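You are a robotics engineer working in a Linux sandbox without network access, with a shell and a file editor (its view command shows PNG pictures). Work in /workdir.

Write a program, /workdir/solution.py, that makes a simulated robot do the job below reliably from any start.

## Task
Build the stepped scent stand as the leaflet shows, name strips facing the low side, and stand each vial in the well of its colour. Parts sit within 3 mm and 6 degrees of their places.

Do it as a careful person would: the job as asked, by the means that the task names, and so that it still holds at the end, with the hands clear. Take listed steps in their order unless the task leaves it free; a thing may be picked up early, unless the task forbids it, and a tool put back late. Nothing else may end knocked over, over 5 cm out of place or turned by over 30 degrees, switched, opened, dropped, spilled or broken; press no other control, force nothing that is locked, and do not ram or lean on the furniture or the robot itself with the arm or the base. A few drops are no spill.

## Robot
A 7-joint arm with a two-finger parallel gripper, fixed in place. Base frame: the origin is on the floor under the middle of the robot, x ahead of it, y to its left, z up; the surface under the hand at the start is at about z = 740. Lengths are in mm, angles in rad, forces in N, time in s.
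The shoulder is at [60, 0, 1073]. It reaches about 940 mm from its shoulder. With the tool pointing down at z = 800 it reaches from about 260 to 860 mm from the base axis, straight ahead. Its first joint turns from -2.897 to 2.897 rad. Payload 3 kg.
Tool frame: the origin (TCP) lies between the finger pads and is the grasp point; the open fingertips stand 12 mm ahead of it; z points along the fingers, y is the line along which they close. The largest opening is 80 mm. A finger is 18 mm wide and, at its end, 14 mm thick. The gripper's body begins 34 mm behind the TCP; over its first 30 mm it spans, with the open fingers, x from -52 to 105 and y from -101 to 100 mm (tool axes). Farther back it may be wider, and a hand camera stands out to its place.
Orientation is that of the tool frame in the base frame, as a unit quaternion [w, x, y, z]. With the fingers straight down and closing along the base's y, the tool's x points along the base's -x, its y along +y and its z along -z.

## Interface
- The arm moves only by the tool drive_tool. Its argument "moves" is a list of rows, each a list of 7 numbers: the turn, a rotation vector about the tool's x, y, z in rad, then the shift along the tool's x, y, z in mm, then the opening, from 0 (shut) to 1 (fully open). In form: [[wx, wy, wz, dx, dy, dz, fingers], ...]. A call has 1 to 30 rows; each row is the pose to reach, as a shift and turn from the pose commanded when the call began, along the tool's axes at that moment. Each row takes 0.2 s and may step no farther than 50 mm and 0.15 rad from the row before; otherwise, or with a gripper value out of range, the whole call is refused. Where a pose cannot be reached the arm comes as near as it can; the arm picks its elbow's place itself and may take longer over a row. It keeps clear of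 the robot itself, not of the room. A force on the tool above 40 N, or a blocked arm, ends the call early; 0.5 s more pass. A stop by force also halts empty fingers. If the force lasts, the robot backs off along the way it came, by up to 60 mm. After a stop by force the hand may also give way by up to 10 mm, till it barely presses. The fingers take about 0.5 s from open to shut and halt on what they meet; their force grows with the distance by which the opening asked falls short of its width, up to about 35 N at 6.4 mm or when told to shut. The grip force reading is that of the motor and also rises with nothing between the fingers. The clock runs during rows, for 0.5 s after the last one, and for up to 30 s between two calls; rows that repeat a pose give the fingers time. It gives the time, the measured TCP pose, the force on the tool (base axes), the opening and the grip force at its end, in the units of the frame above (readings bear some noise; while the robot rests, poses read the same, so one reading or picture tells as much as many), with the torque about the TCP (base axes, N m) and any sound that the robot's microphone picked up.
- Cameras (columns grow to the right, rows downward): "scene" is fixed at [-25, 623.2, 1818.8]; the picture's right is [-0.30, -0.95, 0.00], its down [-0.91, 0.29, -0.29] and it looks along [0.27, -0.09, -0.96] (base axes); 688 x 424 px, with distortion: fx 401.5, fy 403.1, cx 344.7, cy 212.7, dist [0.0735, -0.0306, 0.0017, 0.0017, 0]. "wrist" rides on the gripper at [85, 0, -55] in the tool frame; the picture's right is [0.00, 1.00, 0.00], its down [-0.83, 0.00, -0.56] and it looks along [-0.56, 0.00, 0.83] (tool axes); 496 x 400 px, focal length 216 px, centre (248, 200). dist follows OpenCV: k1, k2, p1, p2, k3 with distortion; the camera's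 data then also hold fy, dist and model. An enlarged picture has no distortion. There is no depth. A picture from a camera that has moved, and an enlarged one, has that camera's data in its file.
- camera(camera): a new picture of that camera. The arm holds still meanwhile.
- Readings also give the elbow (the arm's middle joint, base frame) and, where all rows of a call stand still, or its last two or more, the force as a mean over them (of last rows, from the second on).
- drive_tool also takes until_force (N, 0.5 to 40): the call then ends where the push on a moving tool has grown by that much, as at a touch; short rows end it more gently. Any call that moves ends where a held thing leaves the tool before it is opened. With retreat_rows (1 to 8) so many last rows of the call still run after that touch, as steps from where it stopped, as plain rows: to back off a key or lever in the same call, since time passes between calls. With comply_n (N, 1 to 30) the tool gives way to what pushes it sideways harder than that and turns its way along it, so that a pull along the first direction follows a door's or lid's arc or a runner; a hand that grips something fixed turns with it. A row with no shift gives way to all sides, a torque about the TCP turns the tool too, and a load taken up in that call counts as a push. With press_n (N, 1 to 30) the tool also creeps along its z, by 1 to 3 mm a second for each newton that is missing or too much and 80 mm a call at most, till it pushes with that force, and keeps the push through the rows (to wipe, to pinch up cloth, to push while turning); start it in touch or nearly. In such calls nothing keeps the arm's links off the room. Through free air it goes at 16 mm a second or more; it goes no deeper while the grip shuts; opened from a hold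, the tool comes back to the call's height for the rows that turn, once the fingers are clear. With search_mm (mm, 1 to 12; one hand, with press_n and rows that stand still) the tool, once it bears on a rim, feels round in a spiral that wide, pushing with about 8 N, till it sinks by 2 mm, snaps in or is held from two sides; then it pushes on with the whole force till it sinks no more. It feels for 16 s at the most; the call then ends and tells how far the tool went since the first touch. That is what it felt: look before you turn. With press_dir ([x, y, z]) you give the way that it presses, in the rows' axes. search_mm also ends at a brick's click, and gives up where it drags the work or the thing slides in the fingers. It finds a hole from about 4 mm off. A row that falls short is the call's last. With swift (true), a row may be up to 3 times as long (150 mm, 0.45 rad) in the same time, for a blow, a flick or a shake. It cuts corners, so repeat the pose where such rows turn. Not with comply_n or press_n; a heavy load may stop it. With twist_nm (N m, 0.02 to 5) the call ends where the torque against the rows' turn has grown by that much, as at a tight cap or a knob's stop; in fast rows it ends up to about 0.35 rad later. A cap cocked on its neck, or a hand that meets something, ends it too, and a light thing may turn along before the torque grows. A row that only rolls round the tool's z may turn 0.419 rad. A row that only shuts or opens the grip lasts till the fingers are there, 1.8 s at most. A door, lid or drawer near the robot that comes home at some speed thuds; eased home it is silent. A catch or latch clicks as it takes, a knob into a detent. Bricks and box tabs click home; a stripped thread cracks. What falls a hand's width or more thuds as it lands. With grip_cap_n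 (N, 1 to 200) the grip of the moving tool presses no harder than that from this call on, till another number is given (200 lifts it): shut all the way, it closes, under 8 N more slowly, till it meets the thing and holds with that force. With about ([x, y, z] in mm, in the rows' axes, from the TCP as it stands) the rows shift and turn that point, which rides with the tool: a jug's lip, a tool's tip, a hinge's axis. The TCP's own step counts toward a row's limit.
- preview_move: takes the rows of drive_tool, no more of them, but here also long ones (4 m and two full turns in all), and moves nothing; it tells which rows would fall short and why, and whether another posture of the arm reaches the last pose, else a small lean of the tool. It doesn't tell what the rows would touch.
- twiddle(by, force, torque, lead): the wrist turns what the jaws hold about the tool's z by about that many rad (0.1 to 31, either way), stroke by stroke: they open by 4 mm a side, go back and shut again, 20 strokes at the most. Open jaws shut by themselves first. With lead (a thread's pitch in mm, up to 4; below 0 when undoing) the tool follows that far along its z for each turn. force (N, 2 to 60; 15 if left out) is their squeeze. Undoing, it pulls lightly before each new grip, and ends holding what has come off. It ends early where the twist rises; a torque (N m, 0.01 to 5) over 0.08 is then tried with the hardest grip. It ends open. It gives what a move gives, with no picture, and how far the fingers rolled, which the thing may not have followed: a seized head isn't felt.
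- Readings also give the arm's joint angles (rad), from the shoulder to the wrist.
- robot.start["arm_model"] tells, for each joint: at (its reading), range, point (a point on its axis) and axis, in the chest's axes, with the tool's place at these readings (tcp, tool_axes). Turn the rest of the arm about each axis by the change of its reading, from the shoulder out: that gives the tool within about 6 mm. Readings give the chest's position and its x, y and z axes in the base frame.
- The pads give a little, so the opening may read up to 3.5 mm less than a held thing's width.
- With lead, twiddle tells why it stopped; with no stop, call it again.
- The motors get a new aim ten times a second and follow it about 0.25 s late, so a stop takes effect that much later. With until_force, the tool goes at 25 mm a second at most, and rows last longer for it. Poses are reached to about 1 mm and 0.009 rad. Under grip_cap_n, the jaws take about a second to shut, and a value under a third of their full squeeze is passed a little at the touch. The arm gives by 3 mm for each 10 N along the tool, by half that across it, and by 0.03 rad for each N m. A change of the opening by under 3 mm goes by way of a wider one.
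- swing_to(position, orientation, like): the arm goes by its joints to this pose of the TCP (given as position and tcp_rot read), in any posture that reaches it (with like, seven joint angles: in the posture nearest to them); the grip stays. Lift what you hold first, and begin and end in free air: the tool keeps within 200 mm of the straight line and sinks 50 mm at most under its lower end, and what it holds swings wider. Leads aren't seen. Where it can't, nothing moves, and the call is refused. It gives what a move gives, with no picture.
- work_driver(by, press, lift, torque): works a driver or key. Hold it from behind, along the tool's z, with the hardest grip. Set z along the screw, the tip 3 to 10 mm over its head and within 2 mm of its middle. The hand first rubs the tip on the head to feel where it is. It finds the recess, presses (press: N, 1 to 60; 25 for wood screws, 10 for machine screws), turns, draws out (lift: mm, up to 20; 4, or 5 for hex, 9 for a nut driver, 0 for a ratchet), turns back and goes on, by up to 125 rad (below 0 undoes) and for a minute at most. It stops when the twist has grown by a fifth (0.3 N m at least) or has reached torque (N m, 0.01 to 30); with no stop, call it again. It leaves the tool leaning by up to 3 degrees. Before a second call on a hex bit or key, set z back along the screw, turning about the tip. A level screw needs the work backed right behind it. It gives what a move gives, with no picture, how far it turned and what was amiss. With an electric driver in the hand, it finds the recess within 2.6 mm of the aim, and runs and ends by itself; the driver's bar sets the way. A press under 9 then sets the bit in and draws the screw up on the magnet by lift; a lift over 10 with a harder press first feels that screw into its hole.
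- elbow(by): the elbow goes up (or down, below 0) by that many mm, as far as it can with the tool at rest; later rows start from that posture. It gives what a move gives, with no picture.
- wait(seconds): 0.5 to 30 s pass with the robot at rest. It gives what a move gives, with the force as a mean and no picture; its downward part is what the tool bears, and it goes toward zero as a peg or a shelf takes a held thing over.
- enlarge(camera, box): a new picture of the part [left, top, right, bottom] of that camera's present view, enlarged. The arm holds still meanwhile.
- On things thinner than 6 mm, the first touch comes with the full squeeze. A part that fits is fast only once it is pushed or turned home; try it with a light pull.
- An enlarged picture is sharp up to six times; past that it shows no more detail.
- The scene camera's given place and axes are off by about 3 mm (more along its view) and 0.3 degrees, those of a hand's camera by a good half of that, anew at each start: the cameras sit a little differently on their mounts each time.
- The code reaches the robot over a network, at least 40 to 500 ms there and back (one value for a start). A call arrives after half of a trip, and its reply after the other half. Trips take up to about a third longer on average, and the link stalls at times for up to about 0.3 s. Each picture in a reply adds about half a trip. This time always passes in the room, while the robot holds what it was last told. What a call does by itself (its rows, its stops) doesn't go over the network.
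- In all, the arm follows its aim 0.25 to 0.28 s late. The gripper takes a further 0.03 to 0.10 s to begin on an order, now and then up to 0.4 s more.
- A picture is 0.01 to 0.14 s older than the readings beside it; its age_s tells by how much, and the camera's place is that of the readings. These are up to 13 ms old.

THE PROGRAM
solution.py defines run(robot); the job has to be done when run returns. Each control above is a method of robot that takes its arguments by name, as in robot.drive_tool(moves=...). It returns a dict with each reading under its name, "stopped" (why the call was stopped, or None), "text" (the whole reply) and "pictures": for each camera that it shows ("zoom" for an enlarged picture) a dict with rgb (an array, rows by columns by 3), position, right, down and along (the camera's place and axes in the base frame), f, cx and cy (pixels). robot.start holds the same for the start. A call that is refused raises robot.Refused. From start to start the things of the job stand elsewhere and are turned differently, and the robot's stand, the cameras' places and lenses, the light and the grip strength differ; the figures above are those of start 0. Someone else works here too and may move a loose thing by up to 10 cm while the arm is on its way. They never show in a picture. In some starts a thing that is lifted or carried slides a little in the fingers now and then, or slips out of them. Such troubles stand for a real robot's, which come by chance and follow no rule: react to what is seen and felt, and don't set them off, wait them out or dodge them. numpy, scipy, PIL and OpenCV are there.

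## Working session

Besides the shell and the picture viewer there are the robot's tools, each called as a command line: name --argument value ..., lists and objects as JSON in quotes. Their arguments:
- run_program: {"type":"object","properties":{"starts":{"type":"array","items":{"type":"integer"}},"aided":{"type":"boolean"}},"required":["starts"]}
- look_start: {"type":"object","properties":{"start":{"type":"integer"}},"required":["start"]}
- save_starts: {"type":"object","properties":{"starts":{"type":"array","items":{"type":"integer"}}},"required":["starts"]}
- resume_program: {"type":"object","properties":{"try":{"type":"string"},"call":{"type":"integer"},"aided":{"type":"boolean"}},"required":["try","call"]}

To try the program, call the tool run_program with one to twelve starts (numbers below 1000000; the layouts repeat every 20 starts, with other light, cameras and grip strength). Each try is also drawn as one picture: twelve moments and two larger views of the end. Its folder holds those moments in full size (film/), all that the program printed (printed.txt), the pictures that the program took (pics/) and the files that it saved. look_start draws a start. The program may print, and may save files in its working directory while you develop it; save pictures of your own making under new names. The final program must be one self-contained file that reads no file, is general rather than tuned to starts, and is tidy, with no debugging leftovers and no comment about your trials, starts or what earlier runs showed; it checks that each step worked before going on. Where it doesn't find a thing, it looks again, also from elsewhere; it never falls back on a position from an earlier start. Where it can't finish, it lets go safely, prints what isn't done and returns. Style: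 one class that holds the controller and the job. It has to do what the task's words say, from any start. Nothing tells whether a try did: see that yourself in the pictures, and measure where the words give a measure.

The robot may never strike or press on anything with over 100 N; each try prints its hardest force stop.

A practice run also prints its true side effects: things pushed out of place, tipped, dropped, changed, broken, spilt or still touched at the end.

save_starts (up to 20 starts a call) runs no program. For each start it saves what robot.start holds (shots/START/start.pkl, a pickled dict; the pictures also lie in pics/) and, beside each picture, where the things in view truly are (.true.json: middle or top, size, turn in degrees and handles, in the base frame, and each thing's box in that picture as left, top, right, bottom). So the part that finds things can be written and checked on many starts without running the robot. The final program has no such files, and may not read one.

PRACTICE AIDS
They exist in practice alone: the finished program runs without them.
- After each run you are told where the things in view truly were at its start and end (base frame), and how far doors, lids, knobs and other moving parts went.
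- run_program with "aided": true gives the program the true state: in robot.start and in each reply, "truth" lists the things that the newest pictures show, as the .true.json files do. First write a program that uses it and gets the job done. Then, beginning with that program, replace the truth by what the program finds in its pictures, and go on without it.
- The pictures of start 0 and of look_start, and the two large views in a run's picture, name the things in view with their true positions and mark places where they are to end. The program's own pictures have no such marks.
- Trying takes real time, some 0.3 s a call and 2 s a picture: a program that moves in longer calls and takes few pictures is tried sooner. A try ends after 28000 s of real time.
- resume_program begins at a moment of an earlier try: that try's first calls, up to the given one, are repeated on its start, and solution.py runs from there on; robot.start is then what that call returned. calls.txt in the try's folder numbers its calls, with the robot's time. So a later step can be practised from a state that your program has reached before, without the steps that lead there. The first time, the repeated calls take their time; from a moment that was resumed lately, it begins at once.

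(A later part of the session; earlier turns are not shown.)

```bash
cd /workdir && cat src/a_geometry.py src/b_parts.py src/c_arm.py
```

```text
"""Builds the stepped scent stand and stands each vial in the well of its colour.

Lengths are in mm and angles in rad. A pose is a 4 x 4 matrix. A part's frame has its
origin under the middle of its foot; in the stand's frame the low side is -y.
"""
from contextlib import suppress
from functools import lru_cache
from itertools import islice, product
from types import SimpleNamespace as Record

import cv2
import numpy as np
from scipy import fft, ndimage
from scipy.optimize import linear_sum_assignment
from scipy.spatial import ConvexHull
from scipy.spatial.transform import Rotation

DEG = np.pi / 180
X, Y, Z = np.eye(3)


# ---------------------------------------------------------------- poses and solids

def pose(shift=(0, 0, 0), turn=(0, 0, 0)):
    out = np.eye(4)
    out[:3, :3] = cv2.Rodrigues(np.array(turn, float))[0]
    out[:3, 3] = shift
    return out


def inverse(frame):
    out = np.eye(4)
    out[:3, :3] = frame[:3, :3].T
    out[:3, 3] = -frame[:3, 3] @ frame[:3, :3]
    return out


def apply(frame, points):
    return np.asarray(points) @ frame[:3, :3].T + frame[:3, 3]


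def raised(frame, height):
    return pose(height * Z) @ frame


def turn_of(frame):
    return Rotation.from_matrix(frame[:3, :3]).as_rotvec()


def nudge(twist, centre):
    """The motion that turns by twist[3:] about centre and then shifts by twist[:3]."""
    return pose(centre + twist[:3], twist[3:]) @ pose(-centre)


def norm(vectors):
    return np.linalg.norm(vectors, axis=-1)


def unit(vectors):
    return vectors / (norm(vectors)[..., None] + 1e-12)


def wrap(angle, middle=0.0):
    return (angle - middle + np.pi) % (2 * np.pi) - np.pi + middle


def corners(xs, ys, zs):
    return list(product(xs, ys, zs))


def circle(radius, z, x=0.0, sides=24):
    angles = np.arange(sides) * 2 * np.pi / sides
    return [(x + radius * np.cos(a), radius * np.sin(a), z) for a in angles]


def body(*lumps, pitch=5.0):
    """A union of convex lumps, each given by its corners: their planes and test points."""
    planes, first, points = [], [], []
    for lump in lumps:
        hull = ConvexHull(np.array(lump, float))
        faces, face_of = np.unique(hull.equations.round(5) + 0.0, axis=0, return_inverse=True)
        first.append(sum(map(len, planes)))
        planes.append(faces)
        points.append([hull.points.mean(0)])
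        for i, k in product(range(len(hull.simplices)), range(3)):
            if face_of.flat[i] < face_of.flat[hull.neighbors[i, k]]:
                a, b = hull.points[np.delete(hull.simplices[i], k)]
                points.append(np.linspace(a, b, int(norm(b - a) / pitch) + 2))
    points = np.unique(np.vstack(points).round(2), axis=0)
    centre = (points.min(0) + points.max(0)) / 2
    return Record(planes=np.vstack(planes), first=first, points=points, centre=centre,
                  radius=norm(points - centre).max(), lumps=[np.array(c, float) for c in lumps])


def outside(solid, points):
    """How far points lie outside a body, at least; negative inside."""
    heights = solid.planes[:, :3] @ points.T + solid.planes[:, 3:]
    return np.min([lump.max(0) for lump in np.split(heights, solid.first[1:])], axis=0)


def gap(a, pose_a, b, pose_b, enough):
    """The distance between two bodies, told only up to `enough`."""
    least = enough
    b_in_a = inverse(pose_a) @ pose_b
    if norm(apply(b_in_a, b.centre) - a.centre) > a.radius + b.radius + enough:
        return least
    for solid, other, frame in ((a, b, b_in_a), (b, a, inverse(b_in_a))):
        points = apply(frame, other.points)
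        points = points[norm(points - solid.centre) < solid.radius + enough]
        if len(points):
            least = min(least, outside(solid, points).min())
    return least


def hides(solid, frame, eye, points):
    """Which points the body hides from the eye."""
    back = inverse(frame)
    normals, offsets = solid.planes[:, :3], solid.planes[:, 3:] + 0.5
    at_point = normals @ apply(back, points).T + offsets
    slope = normals @ apply(back, eye)[:, None] + offsets - at_point + 1e-9
    crossing = -at_point / slope
    hidden = np.zeros(len(points), bool)
    for enters, leaves in zip(np.split(np.where(slope < 0, crossing, 0), solid.first[1:]),
                              np.split(np.where(slope > 0, crossing, 1), solid.first[1:])):
        hidden |= enters.max(0).clip(0) < leaves.min(0).clip(None, 1)
    return hidden


# ---------------------------------------------------------------- the kit

SLOT_X, SLOT_FLOOR = 92.0, 10.0
RACK_X, RACK_FLOOR = 32.0, 4.0
STEPS = ((-50.0, 26.0), (0.0, 60.0), (50.0, 94.0))  # middle and height, from the low side on
WELLS, WELL_FLOOR = (52.0, 0.0, -52.0), 5.0
ROWS = {"base note shelf": ("black", "red", "brown"),  # from the low step up, in WELLS' order
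        "heart note shelf": ("blue", "purple", "pink"),
        "top note shelf": ("green", "orange", "yellow")}

PAINTS = {  # hue and its leeway in degrees, range of saturation, range of brightness
    "black": (0, 180, 0, 0.27, 0, 0.8), "red": (0, 12, 0.28, 1, 0.4, 3),
    "brown": (20, 12, 0.18, 0.6, 0.2, 1.15), "blue": (220, 25, 0.15, 1, 0.4, 3),
    "purple": (272, 27, 0.15, 1, 0.4, 3), "pink": (338, 22, 0.12, 0.5, 0.45, 3),
    "green": (120, 50, 0.15, 1, 0.35, 3), "orange": (25, 11, 0.5, 1, 0.7, 3),
    "yellow": (51, 10, 0.25, 1, 0.45, 3), "beech": (33, 9, 0.15, 0.65, 0.3, 3),
    "paper": (0, 180, 0, 0.16, 0.95, 3), "table": (0, 180, 0, 0.14, 0.65, 1.4),
    "pitch": (0, 180, 0, 0.5, 0, 0.52)}


def line(a, b, trim=1.5, pitch=3.0):
    """Samples of an edge that a picture shows: rows of point and direction."""
    a, b = np.array(a, float), np.array(b, float)
    way = unit(b - a)
    count = int((norm(b - a) - 2 * trim) / pitch) + 2
    return np.hstack([np.linspace(a + trim * way, b - trim * way, count), [way] * count])


def loop(points, **how):
    return np.vstack([line(a, b, **how) for a, b in zip(points, np.roll(points, 1, 0))])


def rectangle(x, half_x, half_y, z, **how):
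    return loop([(x + i * half_x, k * half_y, z) for i, k in ((1, 1), (-1, 1), (-1, -1), (1, -1))],
                **how)


def ring(radius, z, x=0.0, sides=32):
    points = np.array(circle(radius, z, x, sides))
    return np.hstack([points, np.cross(Z, points - (x, 0, z)) / radius])


def grasps_at(point, closing, approach, width, leans, cost):
    """Grasps with the pads' middle at a point, leaning about the line along which they close."""
    grasps = []
    for side, lean in product((-1, 1), leans):
        square = pose(point)
        square[:3, :3] = np.transpose([np.cross(side * closing, approach), side * closing, approach])
        grasps.append(Record(pose=square @ pose(turn=lean * DEG * Y) @ pose(-3 * Z), width=width,
                             cost=cost))
    return grasps


def side_grasps(point, closing, width, leans, cost):
    """Grasps for a part that has fallen over: from the point's side of x = 0, and mirrored."""
    return [grasp for side, lean in product((-1, 1), leans)
            for grasp in grasps_at(np.multiply(point, (side, 1, 1)), closing,
                                   apply(pose(turn=side * lean * DEG * Y), -Z), width, [0], cost)]


def slotted_board(half_x, half_y, top, slot_x, floor):
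    ys, zs = (-half_y, half_y), (0, top)
    return body(corners((-half_x, half_x), ys, (0, floor)),
                corners((5 - slot_x, slot_x - 5), ys, zs),
                *[corners((s * (slot_x + 5), s * half_x), ys, zs) for s in (-1, 1)],
                *[corners((-half_x, half_x), (s * 75.5, s * half_y), zs) for s in (-1, 1)],
                pitch=10)


def base_shape():
    edges = [rectangle(0, 114.7, 89.7, 21.55, trim=9, pitch=4)]
    edges += [rectangle(x, 5.8, 76.6, 22, pitch=6) for x in (-SLOT_X, SLOT_X)]
    return Record(body=slotted_board(115, 90, 22, SLOT_X, SLOT_FLOOR), edges=np.vstack(edges),
                  drums=[], skin=corners((-106, -70, -25, 25, 70, 106), (-80, -30, 30, 80), [22]),
                  rests=[pose()])


def rack_shape():
    return Record(body=slotted_board(55, 85, 18, RACK_X, RACK_FLOOR),
                  edges=rectangle(0, 55, 85, 18, trim=6), drums=[],
                  skin=corners((-47, -12, 12, 47), (-78, -40, 0, 40, 78), [18]), rests=[pose()])


def cheek_shape():
    faces = (-4.5, 4.5)
    profile, lumps, skin, edges = [(75, 0), (-75, 0)], [], [], []
    for y, z in STEPS:
        profile += [(y - 25, z), (y - 9, z), (y - 9, z + 16), (y + 9, z + 16), (y + 9, z),
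                    (y + 25, z)]
        lumps += [corners(faces, (y - 25, 75), (0, z)),
                  corners(faces, (y - 9, y + 9), (z - 2, z + 13))
                  + corners(faces, (y - 7, y + 7), [z + 16])]
        skin += [(0, y - 17, z), (0, y, z + 16), (0, y + 17, z)]
        skin += corners(faces, (y - 15, y + 15), (z - 6, z / 2 + 6))
    edges += [loop([(x, y, z) for y, z in profile], trim=3) for x in faces]
    crossings = [(75, 0), (-75, 0), (75, STEPS[2][1])]
    for y, z in STEPS:
        crossings += [(y - 25, z), (y - 7, z + 16), (y + 7, z + 16)]
    edges += [line((-4.5, y, z), (4.5, y, z), pitch=1.6) for y, z in crossings]
    grasps = [grasp for y, z, cost in ((36, 79, 0), (36, 84, 0.5), (50, 88, 1.5), (0, 62, 1),
                                       (0, 52, 1), (-14, 50, 2), (-50, 34, 8))
              for grasp in grasps_at((0, y, z), X, -Z, 9, range(-50, 51, 10), cost)]
    for grasp in grasps:
        grasp.cost += 3 * (grasp.pose[1, 0] > 0)  # from there the camera does not see the steps
    grasps += grasps_at((0, 50, 87), Y, -Z, 50, range(-40, 41, 5), 6)
    grasps += grasps_at((0, 50, 105), Y, -Z, 18, range(-40, 41, 5), 12)
    grasps += side_grasps((8.5, 50, 86), Y, 50, (45, 50, 55, 60), 8)
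    for y, z, closing, width in ((50, 86, Y, 50), (-21, 30, Z, 60), (-50, 21, Z, 42)):
        grasps += side_grasps((6.2, y, z), closing, width, (70, 90, 110), 8)
    for y, z, approach in ((-20, 9, Z), (20, 12, Z), (55, 12, Z), (63, 25, -Y), (63, 60, -Y)):
        grasps += grasps_at((0, y, z), X, approach, 9, range(-60, 61, 10), 8)
    return Record(body=body(*lumps), edges=np.vstack(edges), drums=[], skin=skin, grasps=grasps,
                  twins=[pose()], perches=[pose(90 * Z, -100 * DEG * X)],
                  rests=[pose()] + [pose(4.5 * Z, s * 90 * DEG * Y) for s in (-1, 1)])


def shelf_shape():
    edges = [rectangle(0, 109.9, 21.9, z, trim=4, pitch=4) for z in (0.7, 15.6)]
    edges += [rectangle(x, 5.1, 9.6, z) for x in (-SLOT_X, SLOT_X) for z in (0, 16)]
    edges += [line((x, y, 0), (x, y, 16)) for x in (-109.5, 109.5) for y in (-21.5, 21.5)]
    edges += [ring(radius, 16, x) for x in WELLS for radius in (18.3, 20.55)]
    skin = corners((-103, -80, -26, 26, 80, 103), (-16, 16), (0, 16))
    skin += corners(range(-90, 91, 30), [22], [8])
    grasps = [grasp for x in range(-100, 101, 10) for lean in range(-50, 51, 10)
              for grasp in grasps_at((x, 0, 11 + min(abs(lean) / 20, 2)), Y, -Z, 44, [lean],
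                                     (x / 35) ** 2 + abs(x) / 40)]
    for x in (-60, 0, 60):  # for a shelf that lies on its face or side
        grasps += grasps_at((x, 0, 3), Y, Z, 44, range(-50, 51, 10), 5)
        for side in (-1, 1):
            grasps += grasps_at((x, 13 * side, 8), Z, -side * Y, 16, range(-50, 51, 10), 5)
    presses = [press for x, y in product((0, -35, 35), (-14, 14))
               for press in grasps_at((x, y, 29), X, -Z, 14, range(-40, 41, 5), abs(x) / 10)]
    return Record(body=body(corners((-110, 110), (-22, 22), (0, 16))), edges=np.vstack(edges),
                  drums=[], skin=skin, grasps=grasps, presses=presses, twins=[pose()],
                  perches=[pose(110 * Z, s * 90 * DEG * Y) for s in (-1, 1)],
                  rests=[pose(), pose(16 * Z, np.pi * X)]
                  + [pose(22 * Z, s * 90 * DEG * X) for s in (-1, 1)])


def vial_shape():
    glass, cap = 11.3, 10.6
    solid = body(circle(glass, 0, sides=12) + circle(glass, 42, sides=12),
                 circle(cap, 41, sides=12) + circle(cap, 64, sides=12), pitch=8)
    edges = [ring(10, 64.35), ring(cap, 45.2), ring(glass, 38), ring(glass, 11.8)]
    drums = [(cap, z) for z in range(48, 63, 2)] + [(glass, z) for z in range(9, 38, 2)]
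    skin = circle(5, 64, sides=8) + circle(cap, 51, sides=12) + circle(cap, 58, sides=12)
    grasps = [grasp for z, cost in ((54, 0), (58, 1.5)) for lean in range(-50, 51, 5)
              for grasp in grasps_at((0, 0, z), Y, -Z, 21, [lean], cost)[:1]]
    grasps += [Record(pose=grasp.pose @ pose(-4 * Z), width=21, cost=5)  # with the fingertips, for reach
               for grasp in grasps if grasp.cost == 0 and grasp.pose[2, 2] > -0.8]
    grasps += side_grasps((2, 0, 54), Y, 21, (45, 50, 55, 60, 75, 90, 105, 120), 2)[:16]
    return Record(body=solid, edges=np.vstack(edges), drums=drums, skin=skin, grasps=grasps,
                  twins=[pose(turn=spin * DEG * Z) for spin in range(0, 360, 15)],
                  perches=[], rests=[pose(), pose(glass * Z, 90 * DEG * Y)])


def leaflet_shape():
    def printed(*spots):
        return [(x, up * np.sin(35 * DEG) - 96, up * np.cos(35 * DEG) + 8) for x, up in spots]
    sheet = printed((-210, 0), (210, 0), (210, 315), (-210, 315))
    plan = printed((58, 10.5), (145, 10.5), (145, 75), (58, 75))
    return Record(body=body(sheet + corners((-210, 210), (-96, 96), [0]), pitch=12),
                  edges=np.vstack([loop(sheet, pitch=12), loop(plan, trim=4)]), drums=[],
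                  skin=printed(*product((-190, -165, -30, 30, 175), (20, 45, 70))), rests=[pose()])


BASE, RACK, CHEEK = base_shape(), rack_shape(), cheek_shape()
SHELF, VIAL, LEAFLET = shelf_shape(), vial_shape(), leaflet_shape()
CHEEKS = ("first cheek", "second cheek")
KIT = {"leaflet": (LEAFLET, "paper"), "base": (BASE, "brown"), "rack": (RACK, "beech"),
       **{shelf: (SHELF, row[-1]) for shelf, row in ROWS.items()},
       **{cheek: (CHEEK, "beech") for cheek in CHEEKS},
       **{f"{paint} vial": (VIAL, paint) for row in ROWS.values() for paint in row}}
SHAPE, PAINT = ({name: entry[i] for name, entry in KIT.items()} for i in (0, 1))


def seating(cheeks, slots):
    """What carries each part and where it sits on that, in the leaflet's order."""
    seats = {cheek: ("base", pose((x, 0, SLOT_FLOOR))) for cheek, x in zip(cheeks, slots)}
    for shelf, (y, z) in zip(ROWS, STEPS):
        seats[shelf] = "base", pose((0, y, SLOT_FLOOR + z))
    for shelf in reversed(ROWS):
        for paint, x in zip(ROWS[shelf], WELLS):
            seats[f"{paint} vial"] = shelf, pose((x, 0, WELL_FLOOR))
    return seats


# ---------------------------------------------------------------- the robot

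UPPER_ARM, FOREARM, FOREARM_BEND = 326.6, 392.8, 12.1 * DEG
WRIST_BACK, WRIST_SIDE = 207.0, 88.0
FULL_OPENING = 80.0

HAND = body(corners((-19, 19), (-101, 101), [-34]) + corners((-32, 32), (-104, 104), [-100]),
            corners((-52, -20), (-18, 18), (-84, -42)),
            corners((74, 106), (-16, 16), (-80, -46)),
            corners([30], (-8, 8), (-102, -86)) + corners([80], (-8, 8), (-82, -64)),
            corners((-42, 42), (-94, 106), (-136, -100)),
            circle(50, -100, sides=10) + circle(50, -290, sides=10), pitch=12)
WRIST = body(corners((-300, 55), (-125, 125), (-58, 58)), pitch=25)
PADS = Record(drums=[], body=body(HAND.lumps[0]), edges=np.vstack([  # of the open fingers
    line(np.multiply(a, (1, side, 1)), np.multiply(b, (1, side, 1)), trim=0, pitch=1)
    for side in (-1, 1)
    for a, b in (((9, 42, 9.1), (9, 48, 9.1)), ((9, 49.3, -4), (9, 49.3, 7)),
                 ((7, 48.1, -5.6), (-7, 48.1, -5.6)), ((-9, 42, -5.6), (-9, 47, -5.6)))]))
POINTING_DOWN = pose(turn=np.pi * Y)


@lru_cache
def fingers(opening):
    lumps = []
    for side in (-1, 1):
        def section(half_x, inner, outer, z):
            return corners((-half_x, half_x), side * (opening / 2 + np.array([inner, outer])), [z])
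        knuckle = section(9.5, 0, 16, -9)
        lumps += [section(6.5, 0, 14, 12) + section(9, 0, 14, 9.5) + knuckle,
                  knuckle + section(11, 10, 26.5, -24) + section(11, 8, 26.5, -36)]
    return body(*lumps)


def tilt_of(tool):
    return np.arccos(np.clip(-tool[2, 2], -1, 1))


def posture(shoulder, tool):
    """The arm at a tool pose, elbow up: spare reach, wrist angles and the wrist's pose."""
    axis = tool[:3, 2]
    knuckle = tool[:3, 3] - WRIST_BACK * axis - shoulder
    forearm = unit(knuckle)
    for _ in range(5):
        outward = unit(forearm - (forearm @ axis) * axis)
        wrist = knuckle - WRIST_SIDE * outward
        span, ahead = norm(wrist), unit(wrist * (1, 1, 0))
        cosine = (span ** 2 + FOREARM ** 2 - UPPER_ARM ** 2) / (2 * span * FOREARM)
        dip = np.arccos(min(cosine, 1)) - np.arcsin(wrist[2] / span)
        forearm = ahead * np.cos(dip + FOREARM_BEND) - Z * np.sin(dip + FOREARM_BEND)
    frame = pose(shoulder + wrist, np.arctan2(ahead[1], ahead[0]) * Z) @ pose(turn=dip * Y)
    return Record(spare=UPPER_ARM + FOREARM - span, wrist=frame,
                  twist=np.arccos(np.clip(np.cross(outward, axis) @ frame[:3, 1], -1, 1)),
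                  bend=np.arctan2(forearm @ outward, forearm @ axis),
                  roll=wrap(np.arctan2(outward @ tool[:3, 1], -outward @ tool[:3, 0]), -45 * DEG))


def to_polar(shoulder, tool):
    """A tool pose as bearing, distance and height from the shoulder, roll, and lean (two)."""
    x, y, _ = tool[:3, 3] - shoulder
    bearing = np.arctan2(y, x)
    lean = unit(np.cross(-tool[2, :3], Z)) * tilt_of(tool)
    upright = tool @ pose(turn=-lean)
    roll = bearing - np.arctan2(-upright[1, 0], -upright[0, 0])
    return np.array([bearing, np.hypot(x, y), tool[2, 3],
                     wrap(roll, posture(shoulder, tool).roll), *lean[:2]])


def from_polar(shoulder, polar, spare=-np.inf):
    """The tool pose of polar values, drawn in as far as needed to keep some spare reach."""
    bearing, distance, height, roll, *lean = polar
    ahead = np.array([np.cos(bearing), np.sin(bearing), 0])
    tool = pose((*shoulder[:2], height) + distance * ahead, (bearing - roll) * Z)
    tool = tool @ POINTING_DOWN @ pose(turn=(*lean, 0))
    for _ in range(4):
        lack = spare - posture(shoulder, tool).spare
        if lack < 0.2:
            break
        tool[:3, 3] -= lack * ahead
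    return tool


def paced(poses, stride, swing):
    """Poses along a path, at most a stride and a swing apart, easing in and out."""
    moves = [(b[:3, 3] - a[:3, 3], turn_of(inverse(a) @ b)) for a, b in zip(poses, poses[1:])]
    marks = np.cumsum([0] + [max(norm(s) / stride, norm(t) / swing, 1e-6) for s, t in moves])
    count = int(np.ceil(marks[-1])) + (2 if marks[-1] * stride > 10 and stride > 5 else 0)
    steps = np.minimum(np.arange(1, count + 1), np.arange(count, 0, -1)).clip(0, 3)
    out = []
    for at in np.interp(np.cumsum(steps) / steps.sum() * marks[-1], marks, range(len(marks))):
        i = min(int(at), len(moves) - 1)
        out.append(pose(moves[i][0] * (at - i)) @ poses[i] @ pose(turn=moves[i][1] * (at - i)))
    return out
```

```bash
cd /workdir && cat src/d_vision.py
```

```text
# ---------------------------------------------------------------- seeing

OPPONENT = np.float32([[0.33, 0.34, 0.33], [0.7, -0.7, 0], [0.45, 0.45, -0.9]])
FAINT_EDGE = 2.5  # grey levels per pixel
FINEST = 0.5  # offsets of edges count in pixels, or in this length where a pixel is smaller
ABSENT, DOUBTFUL, SURE, PLAIN = 0.15, 0.28, 0.4, 0.58  # shares of edges that the pictures bear out

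# Expected errors of a pose: along and about the base axes, and in the fingers the tool's axes.
CLOSE, ROUGH = (2, 2, 0, 0, 0, 0.01), (6, 6, 0, 0, 0, 0.03)
LOOSE, ASKEW = (2, 2, 2, 0.02, 0.02, 0.02), (5, 5, 6, 0.1, 0.1, 0.05)
FIRM, SLID = (0.7, 0.15, 0.7, 0.003, 0.01, 0.003), (4, 0.3, 4, 0.005, 0.1, 0.005)


def project(view, points):
    """Pixels and depths of points."""
    local = apply(inverse(view.camera), points)
    depth = local[..., 2].clip(1e-3)
    return local[..., :2] * view.f / depth[..., None] + view.centre, depth


def sample(image, pixels, blend=cv2.INTER_LINEAR):
    return cv2.remap(image, pixels.clip(-9, 9999).astype(np.float32), None, blend)


def make_view(picture, mount, tool, opening):
    """A picture with its camera's pose, its gradients and the pixels clear of the hand."""
    given = pose(picture["position"])
    given[:3, :3] = np.transpose([picture["right"], picture["down"], picture["along"]])
    view = Record(given=given, camera=given @ mount, f=picture["f"], tool=tool,
                  centre=np.array([picture["cx"], picture["cy"]]) - 0.5)
    rgb = cv2.GaussianBlur(np.float32(picture["rgb"]), (0, 0), 0.7)
    view.clear = np.pad(np.ones((rgb.shape[0] - 6, rgb.shape[1] - 6), np.uint8), 3)
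    for lump in fingers(round(opening)).lumps + HAND.lumps[:1]:
        cover(view.clear, view, apply(tool, lump[lump[:, 2] > -40]))
    channels = rgb @ OPPONENT.T
    view.slopes = [cv2.Scharr(channels, cv2.CV_32F, *way, scale=1 / 32) for way in ((1, 0), (0, 1))]
    plain = (view.clear > 0) & (rgb.min(2) > 0.72 * rgb.max(2)) & (rgb.min(2) > 80)
    view.colour = rgb / np.float32(np.median(rgb[plain], 0) if plain.sum() > 500 else 170)
    return view


def cover(layer, view, points, margin=7):
    """Clears the part of a layer of a view that the points span."""
    pixels, depth = project(view, points)
    if (depth > 5).any():
        hull = cv2.convexHull(pixels[depth > 5].astype(np.int32))
        cv2.fillConvexPoly(layer, hull, 0)
        cv2.polylines(layer, [hull], True, 0, margin)


def in_sight(view, points, blockers):
    """Which points the picture shows; blockers are pairs of body and pose."""
    pixels, depth = project(view, points)
    seen = (sample(view.clear, pixels[None], cv2.INTER_NEAREST)[0] > 0) & (depth > 35)
    eye = view.camera[:3, 3]
    rays = unit(points - eye)
    for solid, frame in blockers:
        middle = apply(frame, solid.centre) - eye
        near = seen & (middle @ middle - (rays @ middle) ** 2 < solid.radius ** 2)
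        if near.any():
            seen[near] = ~hides(solid, frame, eye, points[near])
    return seen


def outline(shape, frame, eye):
    """A shape's edge samples that the eye does not merely graze, and the flanks of its round parts."""
    x, y, _ = eye = apply(inverse(frame), eye)
    points = shape.edges[:, :3]
    edges = [shape.edges[outside(shape.body, points + 12 * unit(eye - points)) > 0.8]]
    for (radius, z), side in product(shape.drums if np.hypot(x, y) > 15 else [], (-1, 1)):
        angle = np.arctan2(y, x) + side * np.arccos(radius / np.hypot(x, y))
        edges.append([[radius * np.cos(angle), radius * np.sin(angle), z, 0, 0, 1]])
    edges = np.concatenate(edges)
    return apply(frame, edges[:, :3]), edges[:, 3:] @ frame[:3, :3].T


def match_edges(view, members, blockers, floor, centre, spread):
    """Looks across each visible edge of the members (shape, pose) for edges in the picture.

    Gives, per sample, the offsets and strengths of the edges found, the sample's weight,
    and how its offset follows a twist of the members about the centre.
    """
    eye, axes = view.camera[:3, 3], view.camera[:3, :3]
    points, ways = map(np.vstack, zip(*[outline(*member, eye) for member in members]))
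    seen = points[:, 2] > floor + 1.5
    if seen.any():
        seen &= in_sight(view, points, [(s.body, frame) for s, frame in members] + blockers)
    if not seen.any():
        return None
    points, ways = points[seen], ways[seen]
    pixels, depth = project(view, points)
    along = project(view, points + ways)[0] - pixels
    weight, along = norm(along).clip(0, 1), unit(along)
    across = along[:, ::-1] * (1, -1)
    pull = np.c_[across * view.f, -np.sum(across * (pixels - view.centre), 1)] @ axes.T
    pull /= depth[:, None]
    grain = (FINEST * view.f / depth).clip(1)[:, None]
    jacobian = np.hstack([pull, np.cross(points - centre, pull)]) / grain

    reach = np.ceil(np.clip(2.5 * norm(jacobian * spread).max() + 3, 4, 40))
    offsets = np.arange(-reach, reach + 0.1, 0.5)
    probes = pixels[:, None] + offsets[:, None] * (grain * across)[:, None]
    gx, gy = (sample(slope, probes, cv2.INTER_CUBIC) for slope in view.slopes)
    total = np.sum(gx ** 2 + gy ** 2, 2)
    power = np.sum((gx * across[:, :1, None] + gy * across[:, 1:, None]) ** 2, 2)
    before, here, after = power[:, :-2], power[:, 1:-1], power[:, 2:]
    strength = (4 * power - 3 * total).clip(0) / (total + FAINT_EDGE ** 2)
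    strength *= np.sqrt(power / (ndimage.maximum_filter1d(power, 13) + 1e-9))
    strength = strength[:, 1:-1] * (here > before) * (here >= after)
    where = offsets[1:-1] + 0.25 * (after - before) / (2 * here - before - after).clip(1e-6)
    best = np.argsort(-strength, 1)[:, :8]
    return (np.take_along_axis(where, best, 1).clip(-99, 99), np.take_along_axis(strength, best, 1),
            weight, jacobian)


def pull_of_edges(where, strength, weight, moved, blur):
    """Each sample's offset to its likeliest edge, and how far to trust that."""
    vote = strength * np.exp(-0.5 * ((where - moved[:, None]) / blur) ** 2)
    return where[np.arange(len(where)), vote.argmax(1)], vote.max(1) * weight


def fit(members, views, blockers, floor, spread, rounds=2):
    """Moves the members as one onto their edges in the views.

    spread holds the expected errors along and about the base axes. Gives the motion,
    the share of the visible edges that the pictures bear out, and their amount.
    """
    spread = np.array(spread, float) + 1e-6
    centre = apply(members[0][1], members[0][0].body.centre)
    chance = np.random.default_rng(0)
    twist = np.zeros(6)
    result = Record(motion=pose(), score=0.0, amount=0.0)
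    for lap in range(rounds):
        moved = [(shape, nudge(twist, centre) @ frame) for shape, frame in members]
        found = [match_edges(view, moved, blockers, floor, centre, spread / (1 + 2 * lap))
                 for view in views]
        if not any(found):
            break
        where, strength, weight, jacobian = map(np.concatenate, zip(*filter(None, found)))
        step = np.zeros(6)
        scatter = np.median(norm(jacobian * spread))
        some = chance.permutation(len(where))[:200]
        for scale in (1.2, 0.6, 0.3) if lap == 0 and scatter > 0.7 else ():
            trials = step + np.vstack([np.zeros(6), chance.normal(size=(300, 6))]) * spread * scale
            miss = np.float32(where[some]) - np.float32(trials @ jacobian[some].T)[..., None]
            votes = strength[some] * np.exp(-0.5 * (miss / max(1, 0.3 * scale * float(scatter))) ** 2)
            step = trials[np.argmax(votes.max(2) @ weight[some] / weight[some].sum()
                                    - 0.003 * np.sum((trials / spread) ** 2, 1))]
        for blur in (1.5, 1.5, 1.2, 1.2, 1.0, 1.0, 0.8, 0.8):
            offset, trust = pull_of_edges(where, strength, weight, jacobian @ step, blur)
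            step = np.linalg.solve(jacobian.T * trust @ jacobian + np.diag(spread ** -2),
                                   jacobian.T @ (trust * offset) - twist / spread ** 2)
        twist += step
        result = Record(motion=nudge(twist, centre), score=trust.sum() / weight.sum(),
                        amount=weight.sum())
    return result


def weight_of_evidence(found):
    return found.score * found.amount ** 0.2


def fit_in_hand(shape, frame, view, blockers, down):
    """The motion of a part between the fingers, from a view given in the tool's frame."""
    def refit(start, *spreads):
        for spread in spreads:
            found = fit([(shape, start @ frame)], [view], blockers, -np.inf, spread, 3)
            start = found.motion = found.motion @ start
        return found

    firm = refit(pose(), FIRM)
    slid = max((refit(pose(drop * down * (1, 0, 1), swing * DEG * Y), SLID, FIRM)
                for drop, swing in product((0, 7, 14, 21), (0, -5, 5, -12, 12))), key=weight_of_evidence)
    found = slid if weight_of_evidence(slid) > 1.07 * weight_of_evidence(firm) else firm
    return found.motion if found.amount > 45 and found.score > DOUBTFUL else pose()


def calibrate(members, views, blockers, floor, mount):
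    """One step of fitting the camera's mount to the finger pads and to things on the table.

    Gives the new mount, the table's rise and each member's motion.
    """
    spread = np.array([3] * 3 + [0.01] * 3 + [10] + [5, 5, 0.05] * len(members))
    normal, target = np.diag(spread ** -2), np.zeros(len(spread))
    target[:6] = -np.r_[mount[:3, 3], turn_of(mount)] / spread[:6] ** 2
    sights = [(i, member, view) for (i, member), view in product(enumerate(members), views)]
    sights += [(None, (PADS, view.tool), Record(**{**vars(view), "clear": view.clear | 1}))
               for view in views]
    for i, (shape, frame), view in sights:
        alone = fit([(shape, frame)], [view], blockers, floor, (2, 2, 2, 0, 0, 0.005), rounds=1)
        moved = alone.motion @ frame
        centre, eye, axes = frame[:3, 3], view.camera[:3, 3], view.camera[:3, :3]
        found = match_edges(view, [(shape, moved)], blockers, floor, centre, 0)
        if alone.score < 0.35 or alone.amount < 20 or not found:
            continue
        *edges, jacobian = found
        offset, trust = pull_of_edges(*edges, np.zeros(len(jacobian)), 0.8)
        offset += jacobian @ np.r_[moved[:3, 3] - centre, turn_of(alone.motion)]
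        rows = np.zeros((len(offset), len(spread)))
        rows[:, :3] = -jacobian[:, :3] @ axes
        rows[:, 3:6] = -(jacobian[:, 3:] + np.cross(centre - eye, jacobian[:, :3])) @ axes
        if i is not None:
            rows[:, [7 + 3 * i, 8 + 3 * i, 6, 9 + 3 * i]] = jacobian[:, [0, 1, 2, 5]]
        normal += rows.T * trust @ rows
        target += rows.T @ (trust * offset)
    step = np.linalg.solve(normal, target)
    motions = [nudge(np.array([x, y, step[6], 0, 0, yaw]), frame[:3, 3])
               for (x, y, yaw), (_, frame) in zip(step[7:].reshape(-1, 3), members)]
    return mount @ pose(step[:3], step[3:6]), step[6], motions


def colours_at(points, views, blockers):
    """The colours seen at the points, as multiples of each picture's plain grey."""
    seen = [sample(view.colour, project(view, points)[0][None])[0][in_sight(view, points, blockers)]
            for view in views]
    return np.vstack(seen)


def is_paint(image, paint):
    hue, leeway, least, most, darkest, lightest = PAINTS[paint]
    h, s, v = cv2.split(cv2.cvtColor(image, cv2.COLOR_RGB2HSV))
    return ((abs((h - hue + 180) % 360 - 180) <= leeway) & (least <= s) & (s <= most)
            & (darkest <= v) & (v <= lightest))


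def paint_share(colours, paint):
    return is_paint(colours[None], paint).mean() if len(colours) else 0.0


def stray_paint(view, paint, things):
    """Per pixel, 1 for paint that the things (body, pose, paint) do not account for.

    Elsewhere it is 0 on things of a like colour, -0.5 on other things and -1 beside them.
    """
    telling, bare = view.clear.copy(), view.clear.copy()
    for solid, frame, own in things:
        for lump in solid.lumps:
            cover(bare, view, apply(frame, lump))
            if own == paint or {own, paint} <= {"brown", "beech"}:
                cover(telling, view, apply(frame, lump))
    painted = is_paint(view.colour, "pitch" if paint == "black" else paint) * telling
    painted = cv2.morphologyEx(painted, cv2.MORPH_OPEN, np.ones((3, 3)))
    painted = cv2.morphologyEx(painted, cv2.MORPH_CLOSE, np.ones((13, 13)))
    return cv2.GaussianBlur(np.where(painted, 1, np.float32(bare + telling) / -2), (0, 0), 2)


def tumble(shape, views, layers, low, high, count=30):
    """Poses, turned anyhow between two corners, that lay a shape on the views' stray paint."""
    def cover_of(points):
        return sum(sample(layer, project(view, points)[0]) for view, layer in zip(views, layers)).mean(1)

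    def scored(frames):
        points = probes @ frames[:, :3, :3].transpose(0, 2, 1) + frames[:, None, :3, 3]
        return cover_of(points) - (low[2] - points[..., 2].min(1)).clip(0) / 20

    def jolts(number, shift, turn):
        frames = np.tile(pose(), (number, 1, 1))
        frames[:, :3, :3] = Rotation.from_rotvec(chance.normal(0, turn, (number, 3))).as_matrix()
        frames[:, :3, 3] = chance.normal(0, shift, (number, 3))
        return frames

    chance, solid = np.random.default_rng(0), shape.body
    probes = 0.9 * (chance.permutation(solid.points)[:50] - solid.centre)
    seeds = chance.uniform(low, high, (8, 30000, 1, 3))
    seeds = seeds.reshape(-1, 3)[np.argsort(np.concatenate([cover_of(s) for s in seeds]))[-100:]]
    frames = jolts(6000, solid.radius / 4, 3)
    frames[:, :3, 3] += np.tile(seeds, (60, 1))
    frames = frames[np.argsort(scored(frames))[-2 * count:]]
    for shift in (12, 12, 8, 8, 6, 4, 3, 2):
        trials = frames[:, None] @ np.concatenate([[pose()], jolts(50, shift, shift / 40)])
        best = scored(trials.reshape(-1, 4, 4)).reshape(len(frames), -1).argmax(1)
        frames = trials[np.arange(len(frames)), best]
    return list(frames[np.argsort(-scored(frames))[:count]] @ pose(-solid.centre))


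def overlap(shape, frame, views, layers):
    """How far a shape's silhouettes coincide with the patches of stray paint that they touch."""
    both, either = 0, 1
    for view, layer in zip(views, layers):
        beside = view.clear.copy()
        for lump in shape.body.lumps:
            cover(beside, view, apply(frame, lump), margin=1)
        shadow = (view.clear > beside) & (abs(layer) > 0.02)
        if shadow.any():
            patches = cv2.connectedComponents(np.uint8(layer > 0.02))[1]
            paint = np.isin(patches, np.unique(patches[shadow])) & (patches > 0)
            both, either = both + np.sum(paint & shadow), either + np.sum(paint | shadow)
    return both / either


def lookalikes(shape):
    """Turns about a shape's middle and slides along it that change its outline little."""
    solid = shape.body
    along, *across = np.eye(3)[np.argsort(-np.ptp(solid.points, axis=0))]
    twists = [np.r_[0, 0, 0, quarters * np.pi / 2 * along] for quarters in (1, 2, 3)]
    twists += [np.r_[0, 0, 0, np.pi * axis] for axis in across]
    twists += [np.r_[share * solid.radius * along, 0, 0, 0] for share in (-0.45, -0.3, -0.15, 0.15, 0.3, 0.45)]
    return [nudge(twist, solid.centre) for twist in twists]


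def make_chart(views, low, high, cell=2.0):
    """A grid over the table on which the views are laid together, level by level."""
    size = [fft.next_fast_len(int(n)) for n in (np.array(high) - low) / cell]
    return Record(views=views, low=np.array(low, float), cell=cell, size=size, levels={})


def flatten(chart, view, image, z):
    """A picture laid on the chart at height z, and how much each cell of it counts."""
    plane = np.array([[chart.cell, 0, chart.low[0]], [0, chart.cell, chart.low[1]],
                      [0, 0, z], [0, 0, 1]])
    lens = np.array([[view.f, 0, view.centre[0]], [0, view.f, view.centre[1]], [0, 0, 1]])
    warp = lens @ inverse(view.camera)[:3] @ plane
    flat, clear = (cv2.warpPerspective(layer, warp, chart.size,
                                       flags=cv2.INTER_LINEAR | cv2.WARP_INVERSE_MAP)
                   for layer in (image, view.clear))
    columns, rows = (np.arange(n, dtype=np.float32) for n in chart.size)
    a, b, c = map(float, warp[2])
    depth = a * columns + b * rows[:, None] + c
    detail = float(view.f ** 2 * max(view.camera[2, 3] - z, 1)) / depth.clip(30) ** 3
    return flat, clear * (depth > 30) * detail.clip(0, 0.5)


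def edge_map(chart, z):
    """Edges that the views agree on at height z: unit numbers with twice the edge's angle."""
    if z not in chart.levels:
        total, weights = 0, 0.03
        for view in chart.views:
            flat, weight = flatten(chart, view, view.colour @ (160 * OPPONENT.T), z)
            gx, gy = (cv2.Scharr(flat, cv2.CV_32F, *way, scale=1 / 32) for way in ((1, 0), (0, 1)))
            xx, yy, xy = (cv2.transform(p, np.ones((1, 3))) for p in (gx * gx, gy * gy, gx * gy))
            total += (yy - xx - 2j * xy) * (weight / (xx + yy + 2 * FAINT_EDGE ** 2))
            weights += weight
        chart.levels[z] = fft.fft2(total / weights)
    return chart.levels[z]


def sweep(chart, shape, rest, floor, count=120):
    """The likeliest poses of a shape that rests in one way on a floor."""
    points, ways = outline(shape, rest, 1e4 * Z)
    shown = (abs(ways[:, 2]) < 0.5) & (points[:, 2] > 1.5)
    shown &= ~hides(shape.body, rest, 1e4 * Z, points)
    points, ways = points[shown], ways[shown]
    tall = points[:, 2].max() > 70
    if not tall:
        top = points[:, 2] > points[:, 2].max() - 12
        points, ways = points[top], ways[top]
        points[:, 2] = np.median(points[:, 2])
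    round_about = bool(shape.drums) and rest[2, 2] > 0.9
    radius = norm(points[:, :2]).max()
    best = np.full(chart.size[::-1], -1, np.float32)
    heading = np.zeros_like(best)
    for yaw in [0] if round_about else np.arange(0, 2 * np.pi, 2 * chart.cell / radius):
        turn = pose(turn=yaw * Z)
        cells = np.round(apply(turn, points)[:, :2] / chart.cell).astype(int) % chart.size
        twice = (apply(turn, ways) @ (1, 1j, 0)) ** 2
        spectrum = 0
        for z in np.unique(points[:, 2].round()):
            stencil = np.zeros(best.shape, np.complex64)
            level = points[:, 2].round() == z
            np.add.at(stencil, (cells[level, 1], cells[level, 0]), twice[level])
            spectrum += edge_map(chart, round(floor + z)) * fft.fft2(stencil).conj()
        score = fft.ifft2(spectrum).real
        heading[score > best] = yaw
        best = np.maximum(best, score)
    peaks = np.argwhere((best == ndimage.maximum_filter(best, 9)) & (best > 0.05 * len(points)))
    peaks = sorted(peaks, key=lambda peak: -best[tuple(peak)])[:count]
    return [pose((*(chart.low + peak[::-1] * chart.cell), floor), heading[tuple(peak)] * Z) @ rest
            for peak in peaks]
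```

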